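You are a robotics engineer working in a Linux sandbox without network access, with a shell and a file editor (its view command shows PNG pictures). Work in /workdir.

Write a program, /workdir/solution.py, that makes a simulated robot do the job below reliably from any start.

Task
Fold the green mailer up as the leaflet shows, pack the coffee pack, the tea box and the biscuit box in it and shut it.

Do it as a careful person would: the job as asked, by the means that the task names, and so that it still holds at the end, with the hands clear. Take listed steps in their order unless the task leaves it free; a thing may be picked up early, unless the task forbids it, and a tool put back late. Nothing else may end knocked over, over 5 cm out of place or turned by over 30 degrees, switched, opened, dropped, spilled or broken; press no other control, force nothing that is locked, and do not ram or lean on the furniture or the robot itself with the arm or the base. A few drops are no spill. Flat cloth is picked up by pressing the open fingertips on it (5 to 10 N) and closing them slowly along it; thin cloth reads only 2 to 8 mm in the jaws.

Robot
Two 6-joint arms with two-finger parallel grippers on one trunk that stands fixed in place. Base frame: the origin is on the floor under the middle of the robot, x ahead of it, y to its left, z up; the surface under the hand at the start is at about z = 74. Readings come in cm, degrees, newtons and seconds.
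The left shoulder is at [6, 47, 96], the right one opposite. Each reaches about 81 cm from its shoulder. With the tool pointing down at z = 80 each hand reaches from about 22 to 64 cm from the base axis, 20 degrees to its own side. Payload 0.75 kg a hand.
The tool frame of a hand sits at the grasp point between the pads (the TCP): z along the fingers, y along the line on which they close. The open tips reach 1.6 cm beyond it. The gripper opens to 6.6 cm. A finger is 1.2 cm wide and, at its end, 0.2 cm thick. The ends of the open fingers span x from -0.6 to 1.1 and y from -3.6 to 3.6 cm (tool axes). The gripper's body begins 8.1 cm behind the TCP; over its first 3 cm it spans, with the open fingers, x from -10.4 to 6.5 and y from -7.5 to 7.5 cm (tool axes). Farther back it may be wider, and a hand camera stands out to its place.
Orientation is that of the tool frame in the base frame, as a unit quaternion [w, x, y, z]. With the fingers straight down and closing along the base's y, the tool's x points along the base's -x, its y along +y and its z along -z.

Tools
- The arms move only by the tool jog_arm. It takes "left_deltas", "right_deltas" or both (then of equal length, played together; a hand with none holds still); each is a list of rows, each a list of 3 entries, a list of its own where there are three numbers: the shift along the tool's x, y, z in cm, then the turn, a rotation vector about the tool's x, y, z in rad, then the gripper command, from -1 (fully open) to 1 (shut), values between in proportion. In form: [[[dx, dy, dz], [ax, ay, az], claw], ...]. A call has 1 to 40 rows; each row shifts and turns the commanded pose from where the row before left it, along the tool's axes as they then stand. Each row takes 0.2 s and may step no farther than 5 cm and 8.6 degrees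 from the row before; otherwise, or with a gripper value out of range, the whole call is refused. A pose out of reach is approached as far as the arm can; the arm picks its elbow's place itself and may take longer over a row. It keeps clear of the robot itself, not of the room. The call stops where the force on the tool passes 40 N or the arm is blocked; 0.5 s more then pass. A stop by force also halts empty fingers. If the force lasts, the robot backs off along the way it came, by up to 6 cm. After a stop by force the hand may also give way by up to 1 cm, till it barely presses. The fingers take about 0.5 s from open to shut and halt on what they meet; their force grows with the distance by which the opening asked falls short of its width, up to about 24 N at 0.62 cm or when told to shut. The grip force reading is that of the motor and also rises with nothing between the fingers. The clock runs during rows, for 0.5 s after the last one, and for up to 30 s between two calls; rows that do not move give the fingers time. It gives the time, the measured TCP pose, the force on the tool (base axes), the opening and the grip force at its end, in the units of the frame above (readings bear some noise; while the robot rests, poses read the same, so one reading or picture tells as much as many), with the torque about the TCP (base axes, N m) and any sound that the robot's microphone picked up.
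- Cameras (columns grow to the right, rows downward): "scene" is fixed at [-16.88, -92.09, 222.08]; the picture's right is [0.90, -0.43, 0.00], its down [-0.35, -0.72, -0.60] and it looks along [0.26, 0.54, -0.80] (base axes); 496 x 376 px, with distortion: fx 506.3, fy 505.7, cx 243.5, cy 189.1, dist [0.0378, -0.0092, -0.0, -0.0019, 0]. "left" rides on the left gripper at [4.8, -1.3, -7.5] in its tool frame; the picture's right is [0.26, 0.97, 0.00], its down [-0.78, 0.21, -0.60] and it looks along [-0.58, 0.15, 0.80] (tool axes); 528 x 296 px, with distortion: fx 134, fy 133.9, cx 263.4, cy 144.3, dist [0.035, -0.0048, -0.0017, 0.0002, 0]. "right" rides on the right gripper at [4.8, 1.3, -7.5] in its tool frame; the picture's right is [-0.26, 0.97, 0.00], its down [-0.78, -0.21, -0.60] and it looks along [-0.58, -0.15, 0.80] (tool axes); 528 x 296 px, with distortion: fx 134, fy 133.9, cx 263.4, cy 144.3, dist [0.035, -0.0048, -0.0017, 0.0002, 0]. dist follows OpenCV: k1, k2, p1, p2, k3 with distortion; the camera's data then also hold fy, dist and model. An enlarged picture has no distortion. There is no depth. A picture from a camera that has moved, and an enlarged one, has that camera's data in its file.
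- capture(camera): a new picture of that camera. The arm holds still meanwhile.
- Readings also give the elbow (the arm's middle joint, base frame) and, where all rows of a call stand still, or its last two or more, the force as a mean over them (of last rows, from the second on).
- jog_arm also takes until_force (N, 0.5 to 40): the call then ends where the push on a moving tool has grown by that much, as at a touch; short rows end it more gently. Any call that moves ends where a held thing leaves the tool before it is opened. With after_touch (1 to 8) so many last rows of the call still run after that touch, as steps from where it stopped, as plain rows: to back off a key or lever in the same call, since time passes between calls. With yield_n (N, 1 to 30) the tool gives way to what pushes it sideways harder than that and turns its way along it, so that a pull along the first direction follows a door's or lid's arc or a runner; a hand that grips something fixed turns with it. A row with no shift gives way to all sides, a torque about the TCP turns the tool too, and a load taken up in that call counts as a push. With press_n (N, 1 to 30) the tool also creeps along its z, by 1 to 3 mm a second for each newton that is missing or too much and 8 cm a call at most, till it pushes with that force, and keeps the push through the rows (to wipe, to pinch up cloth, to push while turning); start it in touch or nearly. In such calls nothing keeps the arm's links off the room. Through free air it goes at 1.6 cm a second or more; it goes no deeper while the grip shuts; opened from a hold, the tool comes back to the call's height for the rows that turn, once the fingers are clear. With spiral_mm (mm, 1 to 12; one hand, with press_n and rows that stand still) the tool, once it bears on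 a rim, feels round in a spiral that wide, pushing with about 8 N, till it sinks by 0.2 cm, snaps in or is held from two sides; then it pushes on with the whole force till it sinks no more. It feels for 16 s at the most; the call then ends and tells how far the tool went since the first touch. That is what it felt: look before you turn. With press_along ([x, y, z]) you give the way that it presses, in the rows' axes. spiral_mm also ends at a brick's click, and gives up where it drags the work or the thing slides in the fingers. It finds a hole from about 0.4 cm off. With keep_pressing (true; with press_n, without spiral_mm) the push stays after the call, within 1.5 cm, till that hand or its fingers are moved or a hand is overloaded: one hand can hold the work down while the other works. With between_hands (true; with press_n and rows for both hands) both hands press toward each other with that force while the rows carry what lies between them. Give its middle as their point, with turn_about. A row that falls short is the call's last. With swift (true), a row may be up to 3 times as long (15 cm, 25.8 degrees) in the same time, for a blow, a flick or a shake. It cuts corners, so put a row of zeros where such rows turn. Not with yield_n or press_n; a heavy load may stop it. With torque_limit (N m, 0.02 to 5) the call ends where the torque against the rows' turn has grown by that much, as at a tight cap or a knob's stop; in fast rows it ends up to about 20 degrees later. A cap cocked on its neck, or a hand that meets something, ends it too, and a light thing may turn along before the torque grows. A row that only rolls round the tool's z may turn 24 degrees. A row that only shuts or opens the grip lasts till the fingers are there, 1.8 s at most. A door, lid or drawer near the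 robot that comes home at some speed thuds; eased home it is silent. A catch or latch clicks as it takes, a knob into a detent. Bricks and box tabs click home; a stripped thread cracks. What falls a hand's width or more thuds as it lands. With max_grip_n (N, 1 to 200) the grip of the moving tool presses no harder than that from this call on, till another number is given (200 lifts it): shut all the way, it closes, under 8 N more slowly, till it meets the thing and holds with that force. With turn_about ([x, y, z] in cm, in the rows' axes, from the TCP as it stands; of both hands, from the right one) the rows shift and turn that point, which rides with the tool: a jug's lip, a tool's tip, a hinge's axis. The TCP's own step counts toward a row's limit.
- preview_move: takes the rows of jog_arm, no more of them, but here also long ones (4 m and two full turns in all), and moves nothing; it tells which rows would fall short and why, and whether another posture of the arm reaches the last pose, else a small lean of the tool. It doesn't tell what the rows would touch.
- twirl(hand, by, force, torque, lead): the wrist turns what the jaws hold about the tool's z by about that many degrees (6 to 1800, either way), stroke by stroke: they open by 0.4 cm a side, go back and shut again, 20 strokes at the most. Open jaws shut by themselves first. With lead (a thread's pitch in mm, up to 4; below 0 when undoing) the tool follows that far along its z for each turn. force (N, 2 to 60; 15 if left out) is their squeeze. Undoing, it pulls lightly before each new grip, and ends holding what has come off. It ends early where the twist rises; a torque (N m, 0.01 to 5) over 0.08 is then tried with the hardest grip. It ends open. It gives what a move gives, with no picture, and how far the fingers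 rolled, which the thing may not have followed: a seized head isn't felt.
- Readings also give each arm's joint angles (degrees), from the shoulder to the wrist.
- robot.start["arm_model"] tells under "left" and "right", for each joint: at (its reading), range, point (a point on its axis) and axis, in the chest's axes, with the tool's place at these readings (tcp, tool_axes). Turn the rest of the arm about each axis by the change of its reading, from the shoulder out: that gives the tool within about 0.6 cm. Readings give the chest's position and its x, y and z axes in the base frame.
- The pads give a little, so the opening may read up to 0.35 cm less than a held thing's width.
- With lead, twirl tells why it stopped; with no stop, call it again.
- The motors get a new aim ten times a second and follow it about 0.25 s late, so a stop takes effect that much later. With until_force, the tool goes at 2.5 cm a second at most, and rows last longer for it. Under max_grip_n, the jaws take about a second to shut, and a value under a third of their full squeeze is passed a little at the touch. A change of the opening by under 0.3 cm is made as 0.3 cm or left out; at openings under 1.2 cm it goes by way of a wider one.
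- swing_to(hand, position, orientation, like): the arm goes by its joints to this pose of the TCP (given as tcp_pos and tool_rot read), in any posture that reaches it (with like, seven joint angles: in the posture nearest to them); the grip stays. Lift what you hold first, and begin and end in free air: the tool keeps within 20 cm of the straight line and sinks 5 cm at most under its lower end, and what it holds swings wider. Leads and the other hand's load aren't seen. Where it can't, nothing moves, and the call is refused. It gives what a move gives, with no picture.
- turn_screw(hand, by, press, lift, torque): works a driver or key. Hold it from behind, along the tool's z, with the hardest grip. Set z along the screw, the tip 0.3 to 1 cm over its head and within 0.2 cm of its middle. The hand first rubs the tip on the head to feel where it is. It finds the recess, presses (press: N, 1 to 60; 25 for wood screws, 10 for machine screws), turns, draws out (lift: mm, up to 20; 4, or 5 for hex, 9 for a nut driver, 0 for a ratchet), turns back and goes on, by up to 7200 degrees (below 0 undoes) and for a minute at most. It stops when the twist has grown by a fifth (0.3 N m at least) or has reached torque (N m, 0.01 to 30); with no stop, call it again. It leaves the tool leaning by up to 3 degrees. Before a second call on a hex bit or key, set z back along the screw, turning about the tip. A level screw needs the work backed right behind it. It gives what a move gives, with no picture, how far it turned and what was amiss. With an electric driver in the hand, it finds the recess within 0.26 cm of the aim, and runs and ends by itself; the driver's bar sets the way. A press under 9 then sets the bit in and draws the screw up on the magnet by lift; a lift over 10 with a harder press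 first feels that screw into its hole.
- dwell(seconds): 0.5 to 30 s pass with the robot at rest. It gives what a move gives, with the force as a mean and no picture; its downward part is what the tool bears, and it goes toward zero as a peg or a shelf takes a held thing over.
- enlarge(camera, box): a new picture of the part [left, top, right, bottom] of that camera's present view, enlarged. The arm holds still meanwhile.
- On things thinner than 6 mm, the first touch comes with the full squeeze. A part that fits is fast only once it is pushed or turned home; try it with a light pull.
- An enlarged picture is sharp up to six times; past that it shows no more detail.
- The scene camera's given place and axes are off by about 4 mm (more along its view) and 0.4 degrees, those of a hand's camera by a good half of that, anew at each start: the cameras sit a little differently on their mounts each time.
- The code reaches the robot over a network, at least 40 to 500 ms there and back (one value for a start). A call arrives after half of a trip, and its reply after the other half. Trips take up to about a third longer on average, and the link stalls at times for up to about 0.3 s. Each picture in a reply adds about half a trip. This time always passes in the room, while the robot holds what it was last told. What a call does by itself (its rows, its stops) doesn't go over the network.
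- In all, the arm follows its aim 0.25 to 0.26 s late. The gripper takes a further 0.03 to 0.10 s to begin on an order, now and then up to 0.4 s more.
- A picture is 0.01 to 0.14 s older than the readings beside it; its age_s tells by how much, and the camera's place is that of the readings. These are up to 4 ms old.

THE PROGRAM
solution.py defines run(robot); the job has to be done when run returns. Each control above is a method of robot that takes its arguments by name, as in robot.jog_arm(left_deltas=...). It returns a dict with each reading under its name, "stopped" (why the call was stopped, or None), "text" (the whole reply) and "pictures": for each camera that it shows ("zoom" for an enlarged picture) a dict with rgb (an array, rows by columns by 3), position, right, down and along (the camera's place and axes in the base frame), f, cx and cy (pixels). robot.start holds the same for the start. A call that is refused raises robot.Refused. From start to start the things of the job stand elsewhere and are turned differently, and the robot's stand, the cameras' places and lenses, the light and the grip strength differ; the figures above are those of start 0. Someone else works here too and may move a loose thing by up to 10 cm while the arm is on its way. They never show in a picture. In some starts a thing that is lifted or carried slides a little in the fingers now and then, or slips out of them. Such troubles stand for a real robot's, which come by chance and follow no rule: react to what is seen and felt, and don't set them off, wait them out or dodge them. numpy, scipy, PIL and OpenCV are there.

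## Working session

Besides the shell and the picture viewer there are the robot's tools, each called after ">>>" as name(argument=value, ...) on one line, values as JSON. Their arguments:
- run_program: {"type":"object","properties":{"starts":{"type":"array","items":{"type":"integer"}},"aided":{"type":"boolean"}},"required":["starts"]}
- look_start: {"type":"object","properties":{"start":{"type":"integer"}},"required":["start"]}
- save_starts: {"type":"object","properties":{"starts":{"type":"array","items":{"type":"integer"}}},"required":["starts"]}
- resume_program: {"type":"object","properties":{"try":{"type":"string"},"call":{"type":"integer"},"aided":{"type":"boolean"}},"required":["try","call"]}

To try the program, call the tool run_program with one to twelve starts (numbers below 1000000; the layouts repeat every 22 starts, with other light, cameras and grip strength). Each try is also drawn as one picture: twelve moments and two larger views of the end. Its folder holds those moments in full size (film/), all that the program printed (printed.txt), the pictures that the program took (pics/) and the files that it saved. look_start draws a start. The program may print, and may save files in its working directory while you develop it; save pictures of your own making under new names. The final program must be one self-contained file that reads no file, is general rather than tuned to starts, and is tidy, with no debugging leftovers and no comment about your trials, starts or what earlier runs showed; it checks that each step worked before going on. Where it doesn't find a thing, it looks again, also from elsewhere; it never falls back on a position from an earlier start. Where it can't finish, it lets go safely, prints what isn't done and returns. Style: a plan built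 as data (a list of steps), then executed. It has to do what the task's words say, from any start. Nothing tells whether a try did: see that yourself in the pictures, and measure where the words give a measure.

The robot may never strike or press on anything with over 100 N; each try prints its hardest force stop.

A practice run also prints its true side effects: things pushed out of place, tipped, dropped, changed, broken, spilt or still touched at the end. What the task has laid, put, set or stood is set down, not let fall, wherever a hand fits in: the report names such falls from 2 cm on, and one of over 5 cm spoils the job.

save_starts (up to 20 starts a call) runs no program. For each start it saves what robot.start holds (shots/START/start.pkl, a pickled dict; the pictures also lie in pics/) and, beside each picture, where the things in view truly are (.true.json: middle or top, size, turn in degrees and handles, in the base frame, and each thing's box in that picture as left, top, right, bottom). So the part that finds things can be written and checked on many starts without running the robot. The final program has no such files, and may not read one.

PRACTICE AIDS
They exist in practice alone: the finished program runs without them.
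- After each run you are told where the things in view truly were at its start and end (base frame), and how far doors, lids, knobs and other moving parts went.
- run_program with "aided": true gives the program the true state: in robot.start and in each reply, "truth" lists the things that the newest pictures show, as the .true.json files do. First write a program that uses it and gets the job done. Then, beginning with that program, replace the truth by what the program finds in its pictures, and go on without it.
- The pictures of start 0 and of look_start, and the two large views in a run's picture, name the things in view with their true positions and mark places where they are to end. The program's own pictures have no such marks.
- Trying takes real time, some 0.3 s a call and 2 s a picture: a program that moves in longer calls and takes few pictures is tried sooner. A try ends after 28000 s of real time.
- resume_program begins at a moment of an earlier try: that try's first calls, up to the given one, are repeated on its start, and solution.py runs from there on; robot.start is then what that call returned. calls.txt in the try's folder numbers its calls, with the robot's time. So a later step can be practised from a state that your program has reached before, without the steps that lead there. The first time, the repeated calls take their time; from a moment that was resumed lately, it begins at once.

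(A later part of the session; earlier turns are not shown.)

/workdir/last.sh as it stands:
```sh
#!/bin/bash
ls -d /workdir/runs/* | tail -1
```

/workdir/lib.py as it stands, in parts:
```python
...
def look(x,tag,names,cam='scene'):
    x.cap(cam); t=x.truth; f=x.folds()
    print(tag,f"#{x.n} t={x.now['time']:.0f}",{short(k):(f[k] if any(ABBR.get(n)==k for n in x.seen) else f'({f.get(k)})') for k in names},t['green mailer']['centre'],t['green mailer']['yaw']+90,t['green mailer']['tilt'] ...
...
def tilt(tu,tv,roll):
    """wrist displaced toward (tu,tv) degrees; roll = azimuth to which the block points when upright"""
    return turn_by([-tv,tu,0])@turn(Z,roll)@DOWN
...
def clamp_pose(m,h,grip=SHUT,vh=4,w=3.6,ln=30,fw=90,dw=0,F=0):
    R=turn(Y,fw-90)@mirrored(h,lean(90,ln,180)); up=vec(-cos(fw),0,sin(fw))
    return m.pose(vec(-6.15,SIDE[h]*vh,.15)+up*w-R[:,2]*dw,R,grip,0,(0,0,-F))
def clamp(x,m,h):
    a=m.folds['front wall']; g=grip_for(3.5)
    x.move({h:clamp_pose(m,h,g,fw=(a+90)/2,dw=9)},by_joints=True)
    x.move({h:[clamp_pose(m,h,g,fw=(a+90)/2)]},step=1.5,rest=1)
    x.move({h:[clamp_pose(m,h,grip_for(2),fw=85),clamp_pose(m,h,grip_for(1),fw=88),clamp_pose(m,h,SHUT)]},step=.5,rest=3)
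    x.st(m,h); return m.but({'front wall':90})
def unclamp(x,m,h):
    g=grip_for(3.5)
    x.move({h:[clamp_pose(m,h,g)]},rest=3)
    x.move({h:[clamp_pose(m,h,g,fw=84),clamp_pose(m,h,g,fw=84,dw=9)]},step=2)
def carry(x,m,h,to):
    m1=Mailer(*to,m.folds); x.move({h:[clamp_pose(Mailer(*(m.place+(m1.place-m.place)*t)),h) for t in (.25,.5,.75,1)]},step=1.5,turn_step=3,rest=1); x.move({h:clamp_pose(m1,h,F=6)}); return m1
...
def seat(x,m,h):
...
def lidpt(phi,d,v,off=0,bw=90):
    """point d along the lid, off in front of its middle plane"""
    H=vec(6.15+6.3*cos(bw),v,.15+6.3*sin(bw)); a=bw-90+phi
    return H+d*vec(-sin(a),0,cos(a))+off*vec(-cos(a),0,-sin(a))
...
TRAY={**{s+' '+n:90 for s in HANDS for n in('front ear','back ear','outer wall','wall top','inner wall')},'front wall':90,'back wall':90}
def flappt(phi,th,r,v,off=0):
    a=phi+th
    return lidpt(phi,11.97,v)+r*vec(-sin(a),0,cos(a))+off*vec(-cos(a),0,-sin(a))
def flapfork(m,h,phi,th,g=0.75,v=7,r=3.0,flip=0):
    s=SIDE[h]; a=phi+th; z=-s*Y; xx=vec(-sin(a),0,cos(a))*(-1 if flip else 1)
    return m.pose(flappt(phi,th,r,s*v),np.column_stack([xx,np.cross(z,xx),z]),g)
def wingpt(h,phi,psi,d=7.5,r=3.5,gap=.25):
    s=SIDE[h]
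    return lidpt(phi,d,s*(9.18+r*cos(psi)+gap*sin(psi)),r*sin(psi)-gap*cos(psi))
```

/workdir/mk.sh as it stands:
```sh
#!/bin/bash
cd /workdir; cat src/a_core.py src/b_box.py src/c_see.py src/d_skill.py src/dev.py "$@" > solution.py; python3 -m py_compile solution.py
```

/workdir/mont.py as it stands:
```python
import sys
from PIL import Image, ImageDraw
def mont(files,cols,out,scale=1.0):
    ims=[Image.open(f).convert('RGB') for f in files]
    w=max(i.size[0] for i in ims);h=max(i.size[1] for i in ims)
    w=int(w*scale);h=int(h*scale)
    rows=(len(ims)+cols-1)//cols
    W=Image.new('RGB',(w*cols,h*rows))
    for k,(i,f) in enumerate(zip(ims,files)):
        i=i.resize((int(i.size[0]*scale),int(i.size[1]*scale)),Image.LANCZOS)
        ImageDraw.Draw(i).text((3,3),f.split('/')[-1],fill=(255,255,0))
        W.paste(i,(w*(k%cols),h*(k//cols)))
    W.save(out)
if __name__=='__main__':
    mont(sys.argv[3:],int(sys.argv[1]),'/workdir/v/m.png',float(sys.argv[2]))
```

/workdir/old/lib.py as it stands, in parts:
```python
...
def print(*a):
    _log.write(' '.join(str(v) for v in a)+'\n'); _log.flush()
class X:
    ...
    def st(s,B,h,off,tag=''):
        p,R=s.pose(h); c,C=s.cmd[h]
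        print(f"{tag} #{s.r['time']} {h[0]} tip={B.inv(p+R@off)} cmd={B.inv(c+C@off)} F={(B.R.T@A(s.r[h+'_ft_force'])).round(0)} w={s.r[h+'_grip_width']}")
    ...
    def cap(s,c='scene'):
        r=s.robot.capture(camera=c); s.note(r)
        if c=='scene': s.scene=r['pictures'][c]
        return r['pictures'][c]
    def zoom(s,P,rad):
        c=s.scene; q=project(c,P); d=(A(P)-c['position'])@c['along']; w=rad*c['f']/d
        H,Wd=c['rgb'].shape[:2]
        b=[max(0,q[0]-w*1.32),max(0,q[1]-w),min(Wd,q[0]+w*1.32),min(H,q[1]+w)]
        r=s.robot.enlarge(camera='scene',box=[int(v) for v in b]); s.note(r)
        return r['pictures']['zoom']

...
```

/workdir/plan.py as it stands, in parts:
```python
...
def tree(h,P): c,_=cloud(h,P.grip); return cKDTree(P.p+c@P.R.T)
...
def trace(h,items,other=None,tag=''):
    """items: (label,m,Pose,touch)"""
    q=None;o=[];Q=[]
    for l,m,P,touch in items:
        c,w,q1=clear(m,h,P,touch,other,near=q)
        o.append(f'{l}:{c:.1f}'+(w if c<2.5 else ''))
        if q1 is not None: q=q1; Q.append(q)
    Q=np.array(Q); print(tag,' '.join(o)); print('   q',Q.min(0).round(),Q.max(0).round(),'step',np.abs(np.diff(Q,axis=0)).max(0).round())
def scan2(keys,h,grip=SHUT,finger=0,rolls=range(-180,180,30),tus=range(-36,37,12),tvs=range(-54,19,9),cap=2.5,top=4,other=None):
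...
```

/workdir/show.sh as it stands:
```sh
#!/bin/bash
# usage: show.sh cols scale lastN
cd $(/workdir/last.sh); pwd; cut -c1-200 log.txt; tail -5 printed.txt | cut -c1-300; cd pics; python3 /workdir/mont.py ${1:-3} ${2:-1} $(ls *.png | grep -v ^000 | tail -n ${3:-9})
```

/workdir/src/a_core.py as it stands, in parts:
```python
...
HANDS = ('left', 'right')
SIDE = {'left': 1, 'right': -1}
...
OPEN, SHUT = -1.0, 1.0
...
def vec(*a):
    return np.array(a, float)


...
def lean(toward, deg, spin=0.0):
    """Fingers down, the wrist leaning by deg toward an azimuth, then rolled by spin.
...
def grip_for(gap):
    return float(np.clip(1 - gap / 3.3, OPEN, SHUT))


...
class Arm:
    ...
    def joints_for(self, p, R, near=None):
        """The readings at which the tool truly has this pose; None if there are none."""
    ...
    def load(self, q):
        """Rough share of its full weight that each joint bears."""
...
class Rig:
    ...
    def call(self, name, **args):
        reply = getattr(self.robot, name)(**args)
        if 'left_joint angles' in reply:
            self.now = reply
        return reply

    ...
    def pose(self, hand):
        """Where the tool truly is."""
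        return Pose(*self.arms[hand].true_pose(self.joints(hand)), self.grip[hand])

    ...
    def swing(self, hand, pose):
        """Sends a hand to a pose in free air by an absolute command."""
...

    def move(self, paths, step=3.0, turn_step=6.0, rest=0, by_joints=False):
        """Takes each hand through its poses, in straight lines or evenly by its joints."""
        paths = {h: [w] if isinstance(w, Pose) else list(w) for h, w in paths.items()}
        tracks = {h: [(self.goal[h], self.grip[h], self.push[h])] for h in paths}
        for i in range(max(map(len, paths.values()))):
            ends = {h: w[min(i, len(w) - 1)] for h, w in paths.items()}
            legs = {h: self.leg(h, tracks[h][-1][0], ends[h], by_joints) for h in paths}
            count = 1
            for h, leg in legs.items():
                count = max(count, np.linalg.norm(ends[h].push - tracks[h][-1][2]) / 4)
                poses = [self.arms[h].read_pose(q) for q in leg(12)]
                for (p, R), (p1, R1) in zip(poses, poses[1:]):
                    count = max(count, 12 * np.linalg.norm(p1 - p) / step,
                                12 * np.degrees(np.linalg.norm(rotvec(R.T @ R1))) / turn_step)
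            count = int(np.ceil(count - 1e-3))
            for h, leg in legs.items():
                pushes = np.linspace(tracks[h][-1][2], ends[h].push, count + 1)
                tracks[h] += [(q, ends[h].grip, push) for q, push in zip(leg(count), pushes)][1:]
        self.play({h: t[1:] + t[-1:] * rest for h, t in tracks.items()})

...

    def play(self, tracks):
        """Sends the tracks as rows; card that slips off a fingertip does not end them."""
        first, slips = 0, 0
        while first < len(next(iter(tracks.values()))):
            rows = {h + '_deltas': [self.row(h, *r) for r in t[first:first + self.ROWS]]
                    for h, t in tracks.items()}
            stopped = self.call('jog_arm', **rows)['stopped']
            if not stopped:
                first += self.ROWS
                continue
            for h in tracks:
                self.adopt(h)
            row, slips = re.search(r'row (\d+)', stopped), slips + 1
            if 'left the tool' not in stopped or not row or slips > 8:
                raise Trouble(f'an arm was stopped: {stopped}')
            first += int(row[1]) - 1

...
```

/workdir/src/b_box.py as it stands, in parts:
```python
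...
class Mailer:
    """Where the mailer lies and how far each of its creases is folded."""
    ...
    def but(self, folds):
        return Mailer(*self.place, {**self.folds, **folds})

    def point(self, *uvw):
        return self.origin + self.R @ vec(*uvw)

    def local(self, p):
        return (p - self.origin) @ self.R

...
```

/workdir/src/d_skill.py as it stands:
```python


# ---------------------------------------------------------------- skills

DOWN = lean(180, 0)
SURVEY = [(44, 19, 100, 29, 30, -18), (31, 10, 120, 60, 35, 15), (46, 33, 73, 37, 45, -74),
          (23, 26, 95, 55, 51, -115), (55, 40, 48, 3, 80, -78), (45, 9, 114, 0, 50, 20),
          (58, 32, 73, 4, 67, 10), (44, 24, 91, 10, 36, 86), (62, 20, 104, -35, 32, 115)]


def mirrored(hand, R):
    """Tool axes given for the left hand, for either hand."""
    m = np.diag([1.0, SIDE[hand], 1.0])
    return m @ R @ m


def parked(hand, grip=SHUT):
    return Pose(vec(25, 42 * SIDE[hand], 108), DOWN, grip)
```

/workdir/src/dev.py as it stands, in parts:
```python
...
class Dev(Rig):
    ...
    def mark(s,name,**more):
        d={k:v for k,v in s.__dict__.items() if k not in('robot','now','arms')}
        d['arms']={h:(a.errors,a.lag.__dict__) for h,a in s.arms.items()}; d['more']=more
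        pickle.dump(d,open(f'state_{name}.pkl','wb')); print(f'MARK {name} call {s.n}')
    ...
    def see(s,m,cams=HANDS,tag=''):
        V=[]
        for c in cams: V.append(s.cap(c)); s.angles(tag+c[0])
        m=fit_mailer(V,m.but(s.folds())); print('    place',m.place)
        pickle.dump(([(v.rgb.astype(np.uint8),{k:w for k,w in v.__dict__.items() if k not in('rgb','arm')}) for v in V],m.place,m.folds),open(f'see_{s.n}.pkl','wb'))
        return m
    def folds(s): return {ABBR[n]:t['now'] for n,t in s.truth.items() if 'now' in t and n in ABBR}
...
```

```bash
cd /workdir && python3 - <<'EOF'
s=open('src/a_core.py').read()
s=s.replace("def move(self, paths, step=3.0, turn_step=6.0, rest=0, by_joints=False):","def move(self, paths, step=3.0, turn_step=6.0, rest=0, by_joints=False, **options):")
s=s.replace("self.play({h: t[1:] + t[-1:] * rest for h, t in tracks.items()})","self.play({h: t[1:] + t[-1:] * rest for h, t in tracks.items()}, options)")
s=s.replace("def play(self, tracks):","def play(self, tracks, options):").replace("self.call('jog_arm', **rows)","self.call('jog_arm', **rows, **options)")
open('src/a_core.py','w').write(s)
EOF
cat >> lib.py <<'EOF'
GOODS={'coffee pack':(5.2,8.8,3.2),'tea box':(5.0,8.5,3.0),'biscuit box':(4.8,9.0,2.6)}
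def pack(x,m,h,name,v,depth):
    t=x.truth[name]; W,L,H=GOODS[name]; it=Mailer(*t['centre'][:2],t['yaw']-90); arm=x.arms[h]; w=H-depth
    c=[(abs(q[5]+40),r) for r in (0,180) for P in [it.pose((0,0,w),tilt(0,0,r))] for q in [arm.joints_for(P.p,P.R)] if q is not None]
    R=tilt(0,0,min(c)[1]); G=lambda dw,g:it.pose((0,0,w+dw),R,g)
    x.move({h:G(12,OPEN)},by_joints=True); x.move({h:[G(depth+1,OPEN)]},rest=1); x.st(it,h); x.move({h:[G(0,OPEN)]},step=1,rest=1); x.st(it,h)
    x.move({h:G(0,SHUT)},rest=6,max_grip_n=15); x.st(it,h)
    B=lambda dw,g=SHUT:m.pose((-.3,v,.3+w+dw),tilt(0,0,180),g)
    x.move({h:G(9,SHUT)}); x.move({h:B(8.5)},by_joints=True,rest=1); x.st(m,h)
    x.move({h:[B(2),B(0),B(-.1)]},step=1.5,rest=1); x.st(m,h)
    g=grip_for(W+.35); x.move({h:B(-.1,g)},rest=3,max_grip_n=200); x.st(m,h); x.move({h:[B(3,g),B(12,g)]},step=1.5,rest=1); item(x,m,h,name)
def item(x,m,h,name):
    x.cap(h); t=x.truth[name]; print(name,name in x.seen,m.local(vec(*t['centre'])),t['yaw']-m.place[2],t['tilt'],x.truth['green mailer']['centre'],x.truth['green mailer']['yaw']+90)
def shove(x,m,h,name,v0,v1):
    s=SIDE[h]; W=GOODS[name][0]; R=mirrored(h,tilt(-6,-7,-90)); g=grip_for(3.5)
    P=lambda v,w:m.pose((-.3,s*(v-W/2-.65),w),R,g)
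    x.move({h:P(v0-1,13)},by_joints=True); x.move({h:[P(v0-1,1.4),P(v0,1.4)]},step=2); x.move({h:P(v1,1.4)},step=.5,rest=1); x.st(m,h)
    x.move({h:[P(v1-1,1.4),P(v1-1,13)]},rest=1); item(x,m,h,name)
CL=['lid','flap','left wing','right wing']
def flapfold(x,m,h='left',top=105):
    p=m.folds['lid']; F=lambda *a,**k:flapfork(m,h,*a,flip=1,**k)
    x.move({h:F(p,0,OPEN,v=19)},by_joints=True); x.move({h:[F(p,0,OPEN,v=10),F(p,0,OPEN)]},step=2,rest=1); x.st(m,h)
    x.move({h:F(p,0,grip_for(1.3))},rest=3); g=grip_for(.7)
    x.move({h:F(p,0,g)},rest=3); look(x,'fork',CL,h)
    x.move({h:[F(p+8*t/top,t,g) for t in np.linspace(0,top,8)]},rest=1); look(x,'top',CL,h)
    x.move({h:[F(p+8,t,g) for t in (85,70,55)]}); x.move({h:F(p+8,55,0)},rest=2)
    x.move({h:F(p+8,55,0,v=20)},rest=1); look(x,'rest',CL,h)
def wings(x,m,end=45):
    p=m.folds['lid']; P=lambda h,*a,**k:m.pose(wingpt(h,*a,**k),mirrored(h,tilt(0,54,150)))
    x.move({h:P(h,p,-25,r=9) for h in HANDS},by_joints=True)
    x.move({h:[P(h,p,-25),P(h,p,0),P(h,p+3,30),P(h,p+10,60),P(h,0,98)] for h in HANDS},step=1,rest=1); look(x,'in',CL)
    x.move({h:[P(h,f,98) for f in np.linspace(0,end,6)] for h in HANDS},step=1,rest=1); look(x,'down',CL)
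    x.move({h:[P(h,end,98,gap=3),P(h,end,98,gap=8)] for h in HANDS},step=2,rest=1); look(x,'free',CL)
def tuck(x,m):
    p,t=m.folds['lid'],m.folds['flap']; h,o='left','right'
    P=lambda p,t,gap=.25:m.pose(flappt(p,t,2.3,2.5,-gap),tilt(-36,20,-90))
    Q=lambda p,gap=.25,F=0:m.pose(lidpt(p,9.5,-1.5,-gap),tilt(30,-26,30),push=(0,0,-F))
    x.move({h:P(p,t,7),o:Q(p,7)},by_joints=True)
    x.move({h:[P(p,t),P(p+3,80),P(p+8,105),P(max(p+9,55),112)]},step=1,rest=1); look(x,'flap',CL,h)
    x.move({o:Q(55)},step=1)
    x.move({h:[P(62,112),P(68,111),P(74,108)],o:[Q(62),Q(68),Q(74)]},step=.7,rest=1); look(x,'tucked',CL,h)
    x.move({h:[P(74,108,3),P(60,90,8)]})
    x.move({o:[Q(80),Q(85),Q(90),Q(90,F=5)]},step=.7,rest=2); look(x,'shut',CL,h); x.st(m,o)
    x.call('dwell',seconds=15); look(x,'held',CL,h)
    x.move({o:[Q(90),Q(90,8)]},step=1,rest=1); look(x,'let go',CL,h)
    x.call('dwell',seconds=15); look(x,'later',CL,h)
EOF
cat > e.py <<'EOF'
def main(x):
    m=Mailer(*x.load('/workdir/runs/046_start5/state_tray.pkl')['m']); m=m.but(x.folds())
    x.swing('right',parked('right')); m=Mailer(42.15,-2.05,-.3,m.folds)
    seat(x,m,'right'); x.move({'right':parked('right')},by_joints=True)
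    m=clamp(x,m,'left'); m=carry(x,m,'left',(40,0,0)); unclamp(x,m,'left'); 
    x.move({'left':m.pose((-3,15,18),lean(90,15,-90))},by_joints=True); m=x.see(m,['left'])
    x.move({'left':parked('left')},by_joints=True); x.cap()
    pack(x,m,'right','biscuit box',-3.5,1.9); shove(x,m,'right','biscuit box',3.5,6.2); x.move({'right':parked('right')},by_joints=True)
    pack(x,m,'left','tea box',3.4,2.1); shove(x,m,'left','tea box',3.4,6.1)
    pack(x,m,'left','coffee pack',-.1,1.5); item(x,m,'left','tea box'); item(x,m,'left','biscuit box')
    x.move({'left':parked('left')},by_joints=True); x.zoom(m.point(0,0,8),20)
    m=m.but(x.folds()); x.mark('packed',m=m.place)
    flapfold(x,m); x.move({'left':parked('left')},by_joints=True); x.zoom(m.point(0,0,8),20)
    m=m.but(x.folds()); x.mark('flap',m=m.place)
    wings(x,m); x.zoom(m.point(0,0,8),20)
    m=m.but(x.folds()); x.mark('wings',m=m.place)
    tuck(x,m); x.move({h:parked(h) for h in HANDS},by_joints=True); x.zoom(m.point(0,0,8),20); look(x,'end',CL)
EOF
./mk.sh lib.py e.py
```

```text
(no output)
```

>>> resume_program(try="046_start5", call=275, aided=true)

```text
start 5: the program ran to its end; ended at 680 s after 31 calls; force stops 1, the hardest at 40 N; side effects: none; picture: runs/047_start5/film.png
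truly, at the start (base frame, cm): green mailer middle [28.8, 5.4, 74.1], turned -80.0 degrees; coffee pack middle [33.4, 35.1, 75.6], turned -163.0 degrees; green mailer inside top [29.2, 5.5, 74.3], turned -80.0 degrees; tea box middle [45.6, 30.5, 75.5], turned -164.0 degrees; biscuit box middle [27.5, -37.1, 75.3], turned -123.0 degrees; green mailer right outer wall middle [31.1, -7.9, 74.1], turned to 0.0 degrees (shut 90.0, open 0.0); green mailer right back ear middle [40.0, -5.6, 74.1], turned to 0.0 degrees (shut 90.0, open 0.0); green mailer right wall top middle [31.7, -11.3, 74.1], turned to 0.0 degrees (shut 90.0, open 0.0); green mailer right inner wall middle [32.3, -14.7, 74.1], turned to 0.0 degrees (shut 90.0, open 0.0); green mailer right front ear middle [22.0, -8.7, 74.1], turned to -0.0 degrees (shut 90.0, open 0.0); green mailer back wall middle [38.0, 7.0, 74.1], turned to -0.0 degrees (shut 90.0, open 0.0); green mailer right lid wing middle [49.1, -2.8, 74.1], turned to 0.0 degrees (shut 90.0, open 0.0); green mailer front wall middle [19.7, 3.9, 74.1], turned to 0.0 degrees (shut 90.0, open 0.0); green mailer left back ear middle [35.7, 19.5, 74.1], turned to 0.0 degrees (shut 90.0, open 0.0); green mailer lid middle [47.0, 8.5, 74.1], turned to -0.0 degrees (shut 90.0, open 0.0); green mailer left inner wall middle [25.4, 25.5, 74.1], turned to 0.0 degrees (shut 90.0, open 0.0)
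truly, at the end (base frame, cm): green mailer middle [40.0, 0.5, 74.1], turned -90.0 degrees; coffee pack middle [33.4, 35.1, 75.6], turned -163.0 degrees; green mailer inside top [40.4, 0.5, 74.3], turned -90.0 degrees; tea box middle [45.6, 30.5, 75.5], turned -164.0 degrees; biscuit box middle [39.8, -3.1, 75.6], turned -88.0 degrees; green mailer right wall top middle [40.1, -9.5, 80.5], turned to 90.1 degrees (shut 90.0, open 0.0); green mailer lid middle [49.1, 0.5, 85.7], turned to -28.0 degrees (shut 90.0, open 0.0); green mailer right lid wing middle [48.6, -10.9, 86.1], turned to 16.0 degrees (shut 90.0, open 0.0); green mailer right inner wall middle [40.1, -9.2, 77.3], turned to 89.3 degrees (shut 90.0, open 0.0); green mailer front wall middle [33.8, 0.5, 77.3], turned to 89.6 degrees (shut 90.0, open 0.0); green mailer right outer wall middle [40.1, -9.9, 77.3], turned to 89.6 degrees (shut 90.0, open 0.0); green mailer back wall middle [46.2, 0.5, 77.3], turned to 89.4 degrees (shut 90.0, open 0.0); green mailer right back ear middle [43.5, -9.5, 77.2], turned to 89.5 degrees (shut 90.0, open 0.0); green mailer tuck flap middle [53.3, 0.5, 93.4], turned to -0.4 degrees (shut 90.0, open 0.0); green mailer left wall top middle [40.0, 10.5, 80.5], turned to 89.1 degrees (shut 90.0, open 0.0); green mailer left inner wall middle [40.0, 10.1, 77.4], turned to 90.2 degrees (shut 90.0, open 0.0)
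truly, parts that move: green mailer right outer wall turns from 90 (shut) to 0 (open) degrees: 0 at the start, 0 to 90.4 on the way, 89.6 at the end; green mailer right back ear turns from 90 (shut) to 0 (open) degrees: 0 at the start, 0 to 90 on the way, 89.5 at the end; green mailer right wall top turns from 90 (shut) to 0 (open) degrees: 0 at the start, 0 to 99.3 on the way, 90.1 at the end; green mailer right inner wall turns from 90 (shut) to 0 (open) degrees: 0 at the start, -0.1 to 109.3 on the way, 89.3 at the end; green mailer right front ear turns from 90 (shut) to 0 (open) degrees: -0 at the start, -0 to 94.1 on the way, 90 at the end; green mailer back wall turns from 90 (shut) to 0 (open) degrees: -0 at the start, -0 to 89.4 on the way, 89.4 at the end; green mailer right lid wing turns from 90 (shut) to 0 (open) degrees: 0 at the start, 0 to 16 on the way, 16 at the end; green mailer front wall turns from 90 (shut) to 0 (open) degrees: 0 at the start, 0 to 89.9 on the way, 89.6 at the end
```

```bash
cd /workdir && ./show.sh 3 1 6 | sed "s/'//g"
```

```text
/workdir/runs/047_start5
 #278 r tip=[-1.96 -9.66  7.92] goal=[-2.  -9.7  8. ] F=[1. 2. 2.] w=0.0
 #279 r tip=[-2.19 -9.89  6.45] goal=[-2.  -9.7  6.7] F=[-1.  0. 14.] w=0.0
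seat 10 #280 t=625 {ROW: 90.4, RWT: 86.2, RIW: 93.1, RFE: (90.0), RBE: (90.0), FW: 89.8, BW: 89.3, LID: -28.9} [41.9, -1.6, 74.1] 0.0 0
 #281 r tip=[-2.19 -9.89  6.39] goal=[-2.  -9.7  6.7] F=[-1.  0. 26.] w=0.0
seat 25 #282 t=627 {ROW: 90.3, RWT: 91.2, RIW: 89.2, RFE: (90.0), RBE: (90.0), FW: 89.8, BW: 89.3, LID: -28.9} [41.9, -1.6, 74.1] 0.0 0
seated #284 t=630 {ROW: 89.6, RWT: 90.1, RIW: 89.2, RFE: (90.0), RBE: (90.0), FW: 89.8, BW: 89.3, LID: -28.9} [41.9, -1.6, 74.1] 0.0 0
 #288 l tip=[-5.44  3.54  4.7 ] goal=[-6.15  4.    3.75] F=[-6.  4.  1.] w=0.23
    l  M=[40.0, 0.5] 0 LID=-28 BW=89 RWT=90 RIW=89
    place [40.14  0.29 -0.09]
 #298 r tip=[ 0.11 -0.01  3.65] goal=[-0.  -0.   3.6] F=[-1. -2.  4.] w=6.57
 #299 r tip=[ 0.09 -0.02  0.7 ] goal=[0.  0.  0.7] F=[-0. -1.  3.] w=6.57
 #300 r tip=[ 0.07 -0.05  0.7 ] goal=[-0.   0.   0.7] F=[1. 0. 8.] w=4.75
 #302 r tip=[-0.32 -3.61  9.34] goal=[-0.3 -3.5  9.5] F=[-8. -9. -1.] w=4.75
 #303 r tip=[-0.27 -3.52  0.87] goal=[-0.3 -3.5  0.9] F=[1. 2. 4.] w=4.75
 #304 r tip=[-0.29 -3.55  0.77] goal=[-0.3 -3.5  0.9] F=[-2. -2.  1.] w=5.13
biscuit box True [-0.34 -3.39  1.6 ] -87.90571559257482 0 [40.0, 0.5, 74.1] 0.0
biscuit box,3.5,6.2); x.move({right:parked(right)},by_joints=True)
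                                              ~~~~~^^^^^^^^^^^^^^^^^^^^^^^^^^^^^^^^^^^
  File "solution.py", line 949, in shove
    x.move({h:P(v0-1,13)},by_joints=True); x.move({h:[P(v0-1,1.4),P(v0,1.4)]},step=2); x.move({h:P(v1,1.4)},step=.5,rest=1); x.st(m,h)
    ~~~~~~^^^^^^^^^^^^^^^^^^^^^^^^^^^^^^^
  File "solution.py", line 261, in move
    poses = [self.arms[h].read_pose(q) for q in leg(12)]
                                                ~~~^^^^
  File "solution.py", line 289, in <lambda>
    return lambda count: list(np.linspace(q0, solve(end.p, end.R, None), count + 1))
                                              ~~~~~^^^^^^^^^^^^^^^^^^^^
  File "solution.py", line 278, in solve
    raise Trouble(fthe {hand} hand cannot reach {np.round(p)})
<run_path>.Trouble: the right hand cannot reach [40.  1. 89.]
```

```bash
cd /workdir && cat >> lib.py <<'EOF'
def shove(x,m,h,name,v0,v1):
    s=-SIDE[h]; W=GOODS[name][0]; R=mirrored(h,tilt(-6,10,90)); g=grip_for(3.5)
    P=lambda v,w:m.pose((-.3,s*(v-W/2-.6),w),R,g)
    x.move({h:P(v0-1,13)},by_joints=True); x.move({h:[P(v0-1,1.4),P(v0,1.4)]},step=2); x.move({h:P(v1,1.4)},step=.5,rest=1); x.st(m,h)
    x.move({h:[P(v1-1,1.4),P(v1-1,13)]},rest=1); item(x,m,h,name)
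EOF
cat > e.py <<'EOF'
def main(x):
    x.load('/workdir/runs/046_start5/state_tray.pkl'); x.cap()
    for h in ('left','right'): x.swing(h,parked(h))
    m=Mailer(40.14,.29,-.09,x.folds())
    shove(x,m,'left','biscuit box',3.5,6.2)
    pack(x,m,'left','tea box',3.4,2.1); x.move({'left':parked('left')},by_joints=True)
    shove(x,m,'right','tea box',3.4,6.1); x.move({'right':parked('right')},by_joints=True)
    pack(x,m,'left','coffee pack',-.1,1.5); item(x,m,'left','tea box'); item(x,m,'left','biscuit box')
    x.move({'left':parked('left')},by_joints=True); x.zoom(m.point(0,0,8),20)
    m=m.but(x.folds()); x.mark('packed',m=m.place)
    flapfold(x,m); x.move({'left':parked('left')},by_joints=True); x.zoom(m.point(0,0,8),20)
    m=m.but(x.folds()); x.mark('flap',m=m.place)
    wings(x,m); x.zoom(m.point(0,0,8),20)
    m=m.but(x.folds()); x.mark('wings',m=m.place)
    tuck(x,m); x.move({h:parked(h) for h in HANDS},by_joints=True); x.zoom(m.point(0,0,8),20); look(x,'end',CL)
EOF
./mk.sh lib.py e.py; tail -3 runs/047_start5/calls.txt | cut -c1-150
```

```text
304 677.1 s jog_arm
305 679.8 s jog_arm
306 679.9 s capture
```

>>> resume_program(try="047_start5", call=306, aided=true)

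```text
start 5: the program ran to its end; ended at 823 s after 60 calls; force stops 0; side effects: none; picture: runs/048_start5/film.png
truly, at the start (base frame, cm): green mailer middle [28.8, 5.4, 74.1], turned -80.0 degrees; coffee pack middle [33.4, 35.1, 75.6], turned -163.0 degrees; green mailer inside top [29.2, 5.5, 74.3], turned -80.0 degrees; tea box middle [45.6, 30.5, 75.5], turned -164.0 degrees; biscuit box middle [27.5, -37.1, 75.3], turned -123.0 degrees; green mailer right outer wall middle [31.1, -7.9, 74.1], turned to 0.0 degrees (shut 90.0, open 0.0); green mailer right back ear middle [40.0, -5.6, 74.1], turned to 0.0 degrees (shut 90.0, open 0.0); green mailer right wall top middle [31.7, -11.3, 74.1], turned to 0.0 degrees (shut 90.0, open 0.0); green mailer right inner wall middle [32.3, -14.7, 74.1], turned to 0.0 degrees (shut 90.0, open 0.0); green mailer right front ear middle [22.0, -8.7, 74.1], turned to -0.0 degrees (shut 90.0, open 0.0); green mailer back wall middle [38.0, 7.0, 74.1], turned to -0.0 degrees (shut 90.0, open 0.0); green mailer right lid wing middle [49.1, -2.8, 74.1], turned to 0.0 degrees (shut 90.0, open 0.0); green mailer front wall middle [19.7, 3.9, 74.1], turned to 0.0 degrees (shut 90.0, open 0.0); green mailer left back ear middle [35.7, 19.5, 74.1], turned to 0.0 degrees (shut 90.0, open 0.0); green mailer lid middle [47.0, 8.5, 74.1], turned to -0.0 degrees (shut 90.0, open 0.0); green mailer left inner wall middle [25.4, 25.5, 74.1], turned to 0.0 degrees (shut 90.0, open 0.0)
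truly, at the end (base frame, cm): green mailer middle [29.4, -2.9, 74.1], turned -101.0 degrees; coffee pack middle [27.9, -2.2, 75.9], turned 80.0 degrees; green mailer inside top [29.7, -3.0, 74.3], turned -101.0 degrees; tea box middle [28.9, 3.9, 75.8], turned 80.0 degrees; biscuit box middle [28.2, -8.6, 75.6], turned -100.0 degrees; green mailer right lid wing middle [34.5, -15.5, 86.4], turned to 20.9 degrees (shut 90.0, open 0.0); green mailer right wall top middle [27.5, -12.7, 80.5], turned to 90.1 degrees (shut 90.0, open 0.0); green mailer left lid wing middle [39.5, 6.9, 86.2], turned to 1.3 degrees (shut 90.0, open 0.0); green mailer right outer wall middle [27.4, -13.1, 77.3], turned to 89.6 degrees (shut 90.0, open 0.0); green mailer right inner wall middle [27.6, -12.4, 77.3], turned to 89.3 degrees (shut 90.0, open 0.0); green mailer lid middle [37.4, -4.4, 86.1], turned to -22.0 degrees (shut 90.0, open 0.0); green mailer left wall top middle [31.2, 7.0, 80.5], turned to 89.0 degrees (shut 90.0, open 0.0); green mailer left outer wall middle [31.3, 7.3, 77.3], turned to 89.6 degrees (shut 90.0, open 0.0); green mailer back wall middle [35.3, -4.0, 77.3], turned to 91.2 degrees (shut 90.0, open 0.0); green mailer left inner wall middle [31.1, 6.6, 77.4], turned to 90.3 degrees (shut 90.0, open 0.0); green mailer right front ear middle [24.1, -12.1, 77.2], turned to 89.5 degrees (shut 90.0, open 0.0)
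truly, parts that move: green mailer right outer wall turns from 90 (shut) to 0 (open) degrees: 0 at the start, 0 to 90.4 on the way, 89.6 at the end; green mailer right back ear turns from 90 (shut) to 0 (open) degrees: 0 at the start, 0 to 89.5 on the way, 89.5 at the end; green mailer right wall top turns from 90 (shut) to 0 (open) degrees: 0 at the start, 0 to 91.2 on the way, 90.1 at the end; green mailer right inner wall turns from 90 (shut) to 0 (open) degrees: 0 at the start, 0 to 98.5 on the way, 89.3 at the end; green mailer right front ear turns from 90 (shut) to 0 (open) degrees: -0 at the start, -0 to 89.5 on the way, 89.5 at the end; green mailer back wall turns from 90 (shut) to 0 (open) degrees: -0 at the start, -0 to 91.2 on the way, 91.2 at the end; green mailer right lid wing turns from 90 (shut) to 0 (open) degrees: 0 at the start, 0 to 20.9 on the way, 20.9 at the end; green mailer front wall turns from 90 (shut) to 0 (open) degrees: 0 at the start, 0 to 89.8 on the way, 89.7 at the end
```

```bash
cd /workdir && ./show.sh 3 1 6 | sed "s/'//g"
```

```text
/workdir/runs/048_start5
 #281 l tip=[-0.09 -3.02  1.3 ] goal=[-0.3 -3.2  1.4] F=[-6. 11.  1.] w=3.5
biscuit box True [-0.13 -5.59  1.6 ] -88.91 0 [40.0, 0.4, 74.1] 0.0
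 #285 l tip=[ 0.31 -0.03  3.99] goal=[0. 0. 4.] F=[-1. -2.  4.] w=6.61
 #286 l tip=[0.31 0.01 0.81] goal=[ 0.  -0.   0.9] F=[ 0. -1.  2.] w=6.61
 #287 l tip=[0.37 0.11 0.7 ] goal=[-0.  -0.   0.9] F=[1. 0. 6.] w=4.86
 #289 l tip=[-0.16  3.47  9.7 ] goal=[-0.3  3.4  9.7] F=[-7. 11. -1.] w=4.86
 #290 l tip=[-0.26  3.48  1.23] goal=[-0.3  3.4  1.1] F=[-1.  1.  6.] w=4.86
 #291 l tip=[-0.29  3.46  1.23] goal=[-0.3  3.4  1.1] F=[ 0. -1. -0.] w=5.36
tea box True [-1.65  4.01  1.8 ] 90.09 0 [40.1, 0.4, 74.1] 0.0
 #297 r tip=[-0.39  2.91  1.4 ] goal=[-0.3  3.   1.4] F=[ -7. -11.   1.] w=3.53
tea box True [-1.65  6.51  1.8 ] 89.09 0 [40.1, 0.4, 74.1] 0.0
 #302 l tip=[0.03 0.16 4.28] goal=[0.  0.  4.2] F=[-2. -2.  4.] w=6.61
 #303 l tip=[0.03 0.19 1.81] goal=[0.  0.  1.7] F=[-1. -1.  3.] w=6.61
 #304 l tip=[0.1  0.15 1.67] goal=[0.  0.  1.7] F=[-0.  1.  3.] w=5.17
 #306 l tip=[-0.32 -0.11 10.36] goal=[-0.3 -0.1 10.5] F=[-9. 12. -1.] w=5.17
 #307 l tip=[-0.47 -0.05  1.95] goal=[-0.3 -0.1  1.9] F=[ 0. -2.  6.] w=5.17
 #308 l tip=[-0.46 -0.06  1.9 ] goal=[-0.3 -0.1  1.9] F=[-2.  2. -0.] w=5.55
coffee pack True [-1.64  0.51  1.9 ] 90.09 0 [40.1, 0.4, 74.1] 0.0
tea box True [-1.75  6.71  1.8 ] 90.09 0 [40.1, 0.4, 74.1] 0.0
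biscuit box True [-0.13 -5.69  1.6 ] -89.91 0 [40.1, 0.4, 74.1] 0.0
MARK packed call 314
 #316 l tip=[13.29  6.93 19.86] goal=[13.18  7.   19.67] F=[-8.  4.  3.] w=6.61
fork #319 t=786 {LID: -26.7, FLAP: -0.4, LW: -0.6, RW: 16.0} [40.1, 0.4, 74.1] 0.0 0
top #321 t=792 {LID: -15.8, FLAP: 83.2, LW: -3.0, RW: 16.0} [40.5, 0.1, 74.2] 0.0 0
rest #325 t=798 {LID: -23.5, FLAP: 43.1, LW: -1.1, RW: 16.0} [40.5, 0.1, 74.1] 0.0 0
MARK flap call 327
in #330 t=817 {LID: -15.5, FLAP: 42.6, LW: 1.9, RW: 20.9} [32.1, -2.6, 74.4] -8.0 2
down #332 t=821 {LID: -9.9, FLAP: 68.9, LW: 1.4, RW: 20.8} [29.4, -2.9, 74.1] -11.0 0
free #334 t=823 {LID: -22.0, FLAP: (68.9), LW: 1.3, RW: 20.9} [29.4, -2.9, 74.1] -11.0 0
MARK wings call 335
py", line 694, in run
    try: main(Dev(robot))
         ~~~~^^^^^^^^^^^^
  File "solution.py", line 998, in main
    tuck(x,m); x.move({h:parked(h) for h in HANDS},by_joints=True); x.zoom(m.point(0,0,8),20); look(x,end,CL)
    ~~~~^^^^^
  File "solution.py", line 970, in tuck
    x.move({h:P(p,t,7),o:Q(p,7)},by_joints=True)
    ~~~~~~^^^^^^^^^^^^^^^^^^^^^^^^^^^^^^^^^^^^^^
  File "solution.py", line 261, in move
    poses = [self.arms[h].read_pose(q) for q in leg(12)]
                                                ~~~^^^^
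  File "solution.py", line 289, in <lambda>
    return lambda count: list(np.linspace(q0, solve(end.p, end.R, None), count + 1))
                                              ~~~~~^^^^^^^^^^^^^^^^^^^^
  File "solution.py", line 278, in solve
    raise Trouble(fthe {hand} hand cannot reach {np.round(p)})
<run_path>.Trouble: the right hand cannot reach [57. -2. 88.]
```

View /workdir/v/m.png

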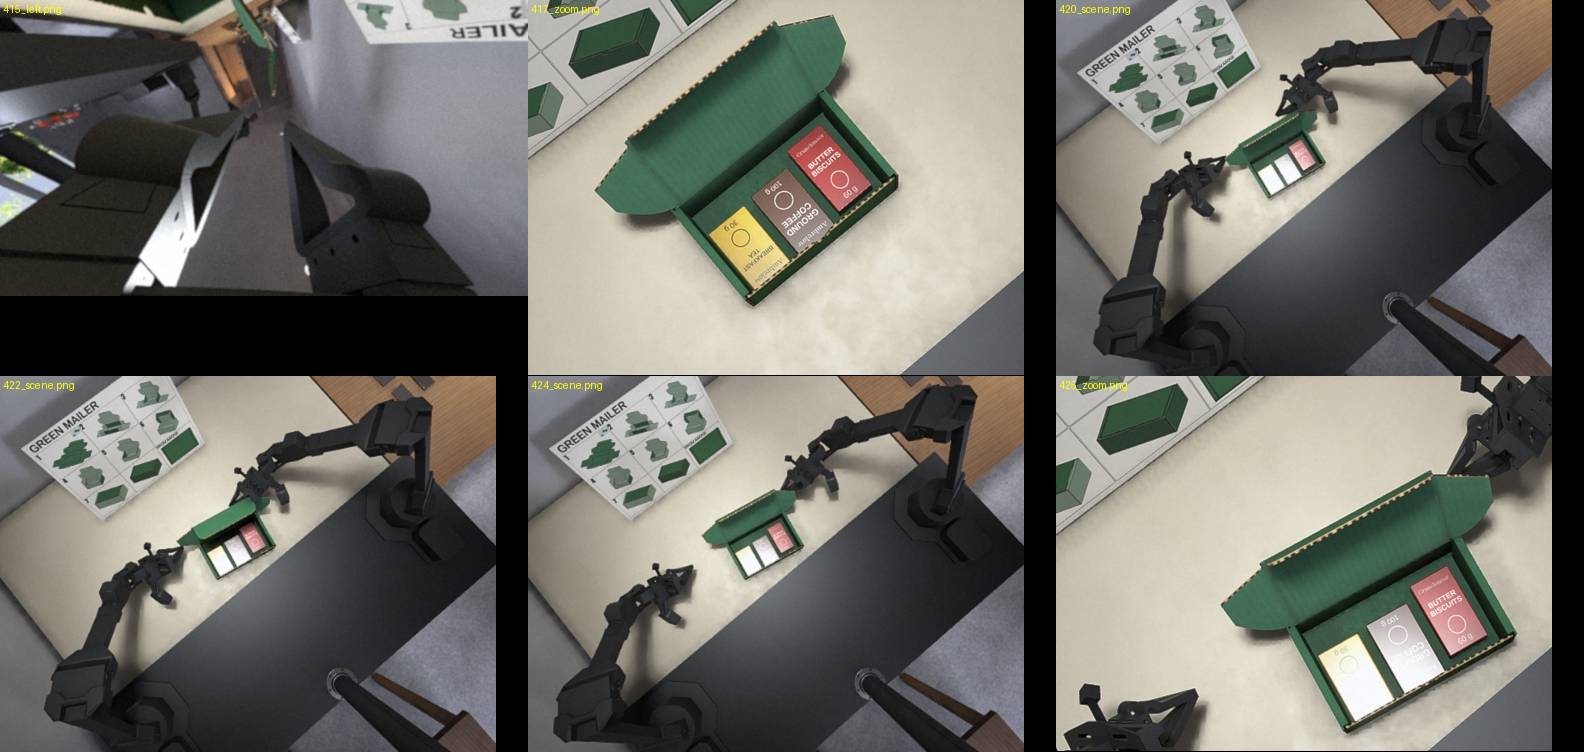

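```bash
cd /workdir && grep -n enlarge runs/048_start5/calls.txt; cat > t1.py <<'EOF'
exec(open('/workdir/plan.py').read())
m=Mailer(40,0,0,TRAY); o=tree('right',clamp_pose(m,'right',w=4.3))
K=[(-25,-10),(-18,20),(-10,50),(-10,80),(-12,100),(-15,120)]
keys=[(m.but({'lid':p,'flap':50,'left wing':max(w,0),'right wing':max(w,0)}),wingpt('left',p,w),['left wing']) for p,w in K]
for t in [(0,54,150),(-10,54,150),(-12,50,120),(-10,54,60)]:
    trace('left',[(k[0].folds['left wing'],k[0],m.pose(k[1],tilt(*t)),k[2]) for k in keys],o,t)
trace('left',[(th,m.but({'lid':p,'flap':th}),flapfork(m,'left',p,th,flip=1),['flap']) for p,th in ((-30,0),(-25,30),(-20,60),(-20,90),(-20,110))],o)
m=m.but({'left wing':88,'right wing':88})
keys=[(m.but({'lid':p,'flap':t}),vec(6.6,-1.5,5.2),['back wall']) for p,t in [(35,50),(70,110)]]
scan2(keys,'right',grip=OPEN,tus=range(0,37,12),tvs=range(-54,-17,12))
K=[(35,50),(45,75),(52,100),(60,110),(71,108)]
keys=[(m.but({'lid':p,'flap':t}),flappt(p,t,3.3,1.5,-.25),['flap']) for p,t in K]
for t in [(-36,20,-90),(-36,20,0),(-40,25,0),(-40,20,90),(-40,10,-90)]:
    trace('left',[(k[0].folds['lid'],k[0],m.pose(k[1],tilt(*t)),k[2]) for k in keys],None,t)
EOF
time python3 t1.py
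```

```text
345:345 772.0 s enlarge
358:358 805.7 s enlarge
366:366 823.0 s enlarge
(0, 54, 150) 0:4.1 20:4.0 50:3.8 80:3.2 100:2.5 120:1.8fing--LID
   q [ 21.  28.  89.  67.  48. 126.] [ 29.  36. 101.  72.  55. 131.] step [2. 5. 7. 2. 2. 2.]
(-10, 54, 150) 0:4.1 20:4.0 50:3.9 80:3.5 100:2.9 120:2.2fing--LID
   q [ 23.  24.  98.  77.  38. 113.] [ 32.  32. 108.  84.  45. 117.] step [3. 5. 6. 3. 2. 2.]
(-12, 50, 120) 0:3.9 20:3.9 50:3.9 80:3.4 100:2.9 120:2.4fing--LID
   q [24. 23. 98. 73. 34. 87.] [ 33.  30. 108.  79.  40.  93.] step [3. 5. 6. 3. 2. 3.]
(-10, 54, 60) 0:3.9 20:4.0 50:4.2 80:3.6 100:2.8 120:2.0fing--LID
   q [22. 24. 97. 77. 38. 23.] [ 31.  32. 108.  83.  45.  28.] step [3. 5. 6. 3. 2. 2.]
 0:1.2cam-LW 30:1.2cam-LW 60:1.2cam-LW 90:0.4fing--LW 110:-0.1fing--LW
   q [ 21.  41.  76. -77. -74. -50.] [ 24.  49.  95. -72. -73.  83.] step [ 1.  5.  9.  2.  1. 40.]
57.4 (24, -54, 30)0.7fing+-LID (12, -54, 30)1.0fing--ROW
61.2 (24, -54, -150)0.5fing--LID (24, -54, -150)1.1fing+-ROW
67.1 (24, -54, 30)0.7fing+-LID (24, -54, 60)0.7fing+-LID
69.3 (24, -54, -150)0.5fing--LID (24, -42, -120)0.8joint
(-36, 20, -90) 35:3.9 45:3.1 52:1.9fing+-LID 60:1.1fing+-LID 71:0.6fing+-LID
   q [ 66.  21.  98. -67.  26.   8.] [ 67.  31. 104. -45.  34.  35.] step [ 2.  3.  3.  7.  3. 10.]
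(-36, 20, 0) 35:3.7 45:2.9 52:1.7fing+-LID 60:0.9fing+-LID 71:0.4fing+-LID
   q [ 65.  21.  98. -68.  26.  97.] [ 67.  31. 104. -45.  34. 125.] step [ 2.  3.  3.  8.  3. 10.]
(-40, 25, 0) 35:3.7 45:3.0 52:1.9fing+-LID 60:1.1fing+-LID 71:0.7fing+-LID
   q [ 66.  20. 104. -91.  25. 114.] [ 68.  31. 108. -61.  28. 150.] step [ 2.  3.  3. 11.  1. 13.]
(-40, 20, 90) 35:1.8joint 45:3.2 52:2.1fing--LID 60:1.3fing--LID 71:0.8fing--LID
   q [  67.   21.  101.  -78.   29. -163.] [  69.   32.  105.  -55.   34. -134.] step [ 2.  3.  3.  8.  2. 10.]
(-40, 10, -90) 35:4.0 45:3.4 52:2.1fing+-LID 60:1.3fing+-LID 71:0.8fing+-LID
   q [ 69.  26.  91. -59.  40.   7.] [ 71.  35.  96. -47.  48.  25.] step [2. 3. 3. 4. 3. 7.]
real	0m3.810s
user	0m3.678s
sys	0m0.190s
```

```bash
cd /workdir && cat >> lib.py <<'EOF'
def clamp(x,m,h,w=3.6):
    a=m.folds['front wall']; g=grip_for(3.5); C=lambda *a,**k:clamp_pose(m,h,*a,w=w,**k)
    x.move({h:C(g,fw=(a+90)/2,dw=9)},by_joints=True)
    x.move({h:[C(g,fw=(a+90)/2)]},step=1.5,rest=1)
    x.move({h:[C(grip_for(2),fw=(a+270)/4),C(grip_for(1)),C(SHUT)]},step=.5,rest=3); x.move({h:C(SHUT,F=6)})
    x.st(m,h); return m.but({'front wall':90})
def unclamp(x,m,h,w=3.6,fw=84):
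    g=grip_for(3.5); C=lambda *a,**k:clamp_pose(m,h,*a,w=w,**k)
    x.move({h:C(SHUT)}); x.move({h:[C(g)]},rest=3)
    x.move({h:[C(g,fw=fw),C(g,fw=fw,dw=9)]},step=2)
def wing(x,m,h,top=122):
    p=m.folds['lid']; P=lambda *a,**k:m.pose(wingpt(h,*a,**k),mirrored(h,tilt(-8,54,130)))
    x.move({h:P(p,-25,r=9)},by_joints=True)
    x.move({h:[P(p,-25),P(p,0),P(p+7,20),P(p+14,50)]},step=1,rest=1); look(x,'50',CL,h)
    x.move({h:[P(p+14,80),P(p+12,100),P(p+8,top)]},step=1,rest=1); look(x,'top',CL,h)
    x.move({h:[P(p+8,90),P(p+8,55),P(p+8,50,gap=6)]},step=2,rest=1); look(x,'rest',CL,h)
def wings(x,m,end=50):
    p=m.folds['lid']; P=lambda h,*a,**k:m.pose(wingpt(h,*a,**k),mirrored(h,tilt(0,54,150)))
    x.move({h:P(h,p,55,gap=7) for h in HANDS},by_joints=True)
    x.move({h:[P(h,p,55,gap=2,r=4),P(h,p,60,r=4),P(h,p,80,r=4),P(h,p,100,r=4)] for h in HANDS},step=1,rest=1); look(x,'in',CL)
    D=lambda h,f,**k:P(h,f,100,r=np.interp(f,[20,50],[4,3.2]),d=np.interp(f,[p,end],[7.5,7]),**k)
    x.move({h:[D(h,f) for f in np.linspace(p,15,4)] for h in HANDS},step=1,rest=1); look(x,'15',CL)
    x.move({h:[D(h,f) for f in np.linspace(15,end,4)] for h in HANDS},step=1,rest=1); look(x,'down',CL)
    x.move({h:[D(h,end,gap=3),D(h,end-20,gap=8)] for h in HANDS},step=2,rest=1); look(x,'free',CL)
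def tuck(x,m):
    p,t=m.folds['lid'],m.folds['flap']; h,o='left','right'
    P=lambda p,t,gap=.25:m.pose(flappt(p,t,3.3,-3,-gap),tilt(-38,18,-90))
    B=lambda u,w=4.5:m.pose((u,-3,w),tilt(26,-45,30))
    Q=lambda p,gap=.25,F=0:m.pose(lidpt(p,9.5,-1.5,-gap),tilt(10,-35,30),push=(0,0,-F))
    x.move({h:P(p,t,7),o:B(8,14)},by_joints=True); x.move({o:[B(8),B(6.7)]},step=1.5)
    x.move({h:[P(p,t),P(p+4,75),P(max(p+8,50),100),P(max(p+9,56),110)]},step=1,rest=1); look(x,'flap',CL,h)
    x.move({h:[P(61,110),P(66,110),P(71,108)]},step=.7,rest=1); look(x,'tucked',CL,h)
    x.move({h:[P(71,108,3),P(60,90,8)]}); look(x,'off',CL,h)
    x.move({o:[B(8),B(8,14)]}); x.move({o:Q(65,3)},by_joints=True)
    x.move({o:[Q(70),Q(80),Q(85),Q(90),Q(90,F=5)]},step=.7,rest=2); look(x,'shut',CL,h); x.st(m,o)
    x.call('dwell',seconds=15); look(x,'held',CL,h)
    x.move({o:[Q(90),Q(90,8)]},step=1,rest=1); look(x,'let go',CL,h)
    x.call('dwell',seconds=15); look(x,'later',CL,h)
EOF
cat > e.py <<'EOF'
def main(x):
    m=Mailer(*x.load('/workdir/runs/048_start5/state_packed.pkl')['m']); m=m.but(x.folds()); x.n=345
    clamp(x,m,'right',4.3)
    flapfold(x,m,top=120); m=m.but(x.folds()); wing(x,m,'left'); x.move({'left':parked('left')},by_joints=True)
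    unclamp(x,m,'right',4.3,90); x.move({'right':parked('right')},by_joints=True)
    clamp(x,m,'left',4.3); m=m.but(x.folds()); wing(x,m,'right'); unclamp(x,m,'left',4.3,90)
    x.move({h:parked(h) for h in HANDS},by_joints=True); x.zoom(m.point(0,0,8),20)
    m=m.but(x.folds()); x.mark('creased',m=m.place)
    wings(x,m); x.zoom(m.point(0,0,8),20)
    m=m.but(x.folds()); x.mark('wings',m=m.place); assert m.folds['lid']>15
    tuck(x,m); x.move({h:parked(h) for h in HANDS},by_joints=True); x.zoom(m.point(0,0,8),20); look(x,'end',CL)
EOF
./mk.sh lib.py e.py
```

```text
(no output)
```

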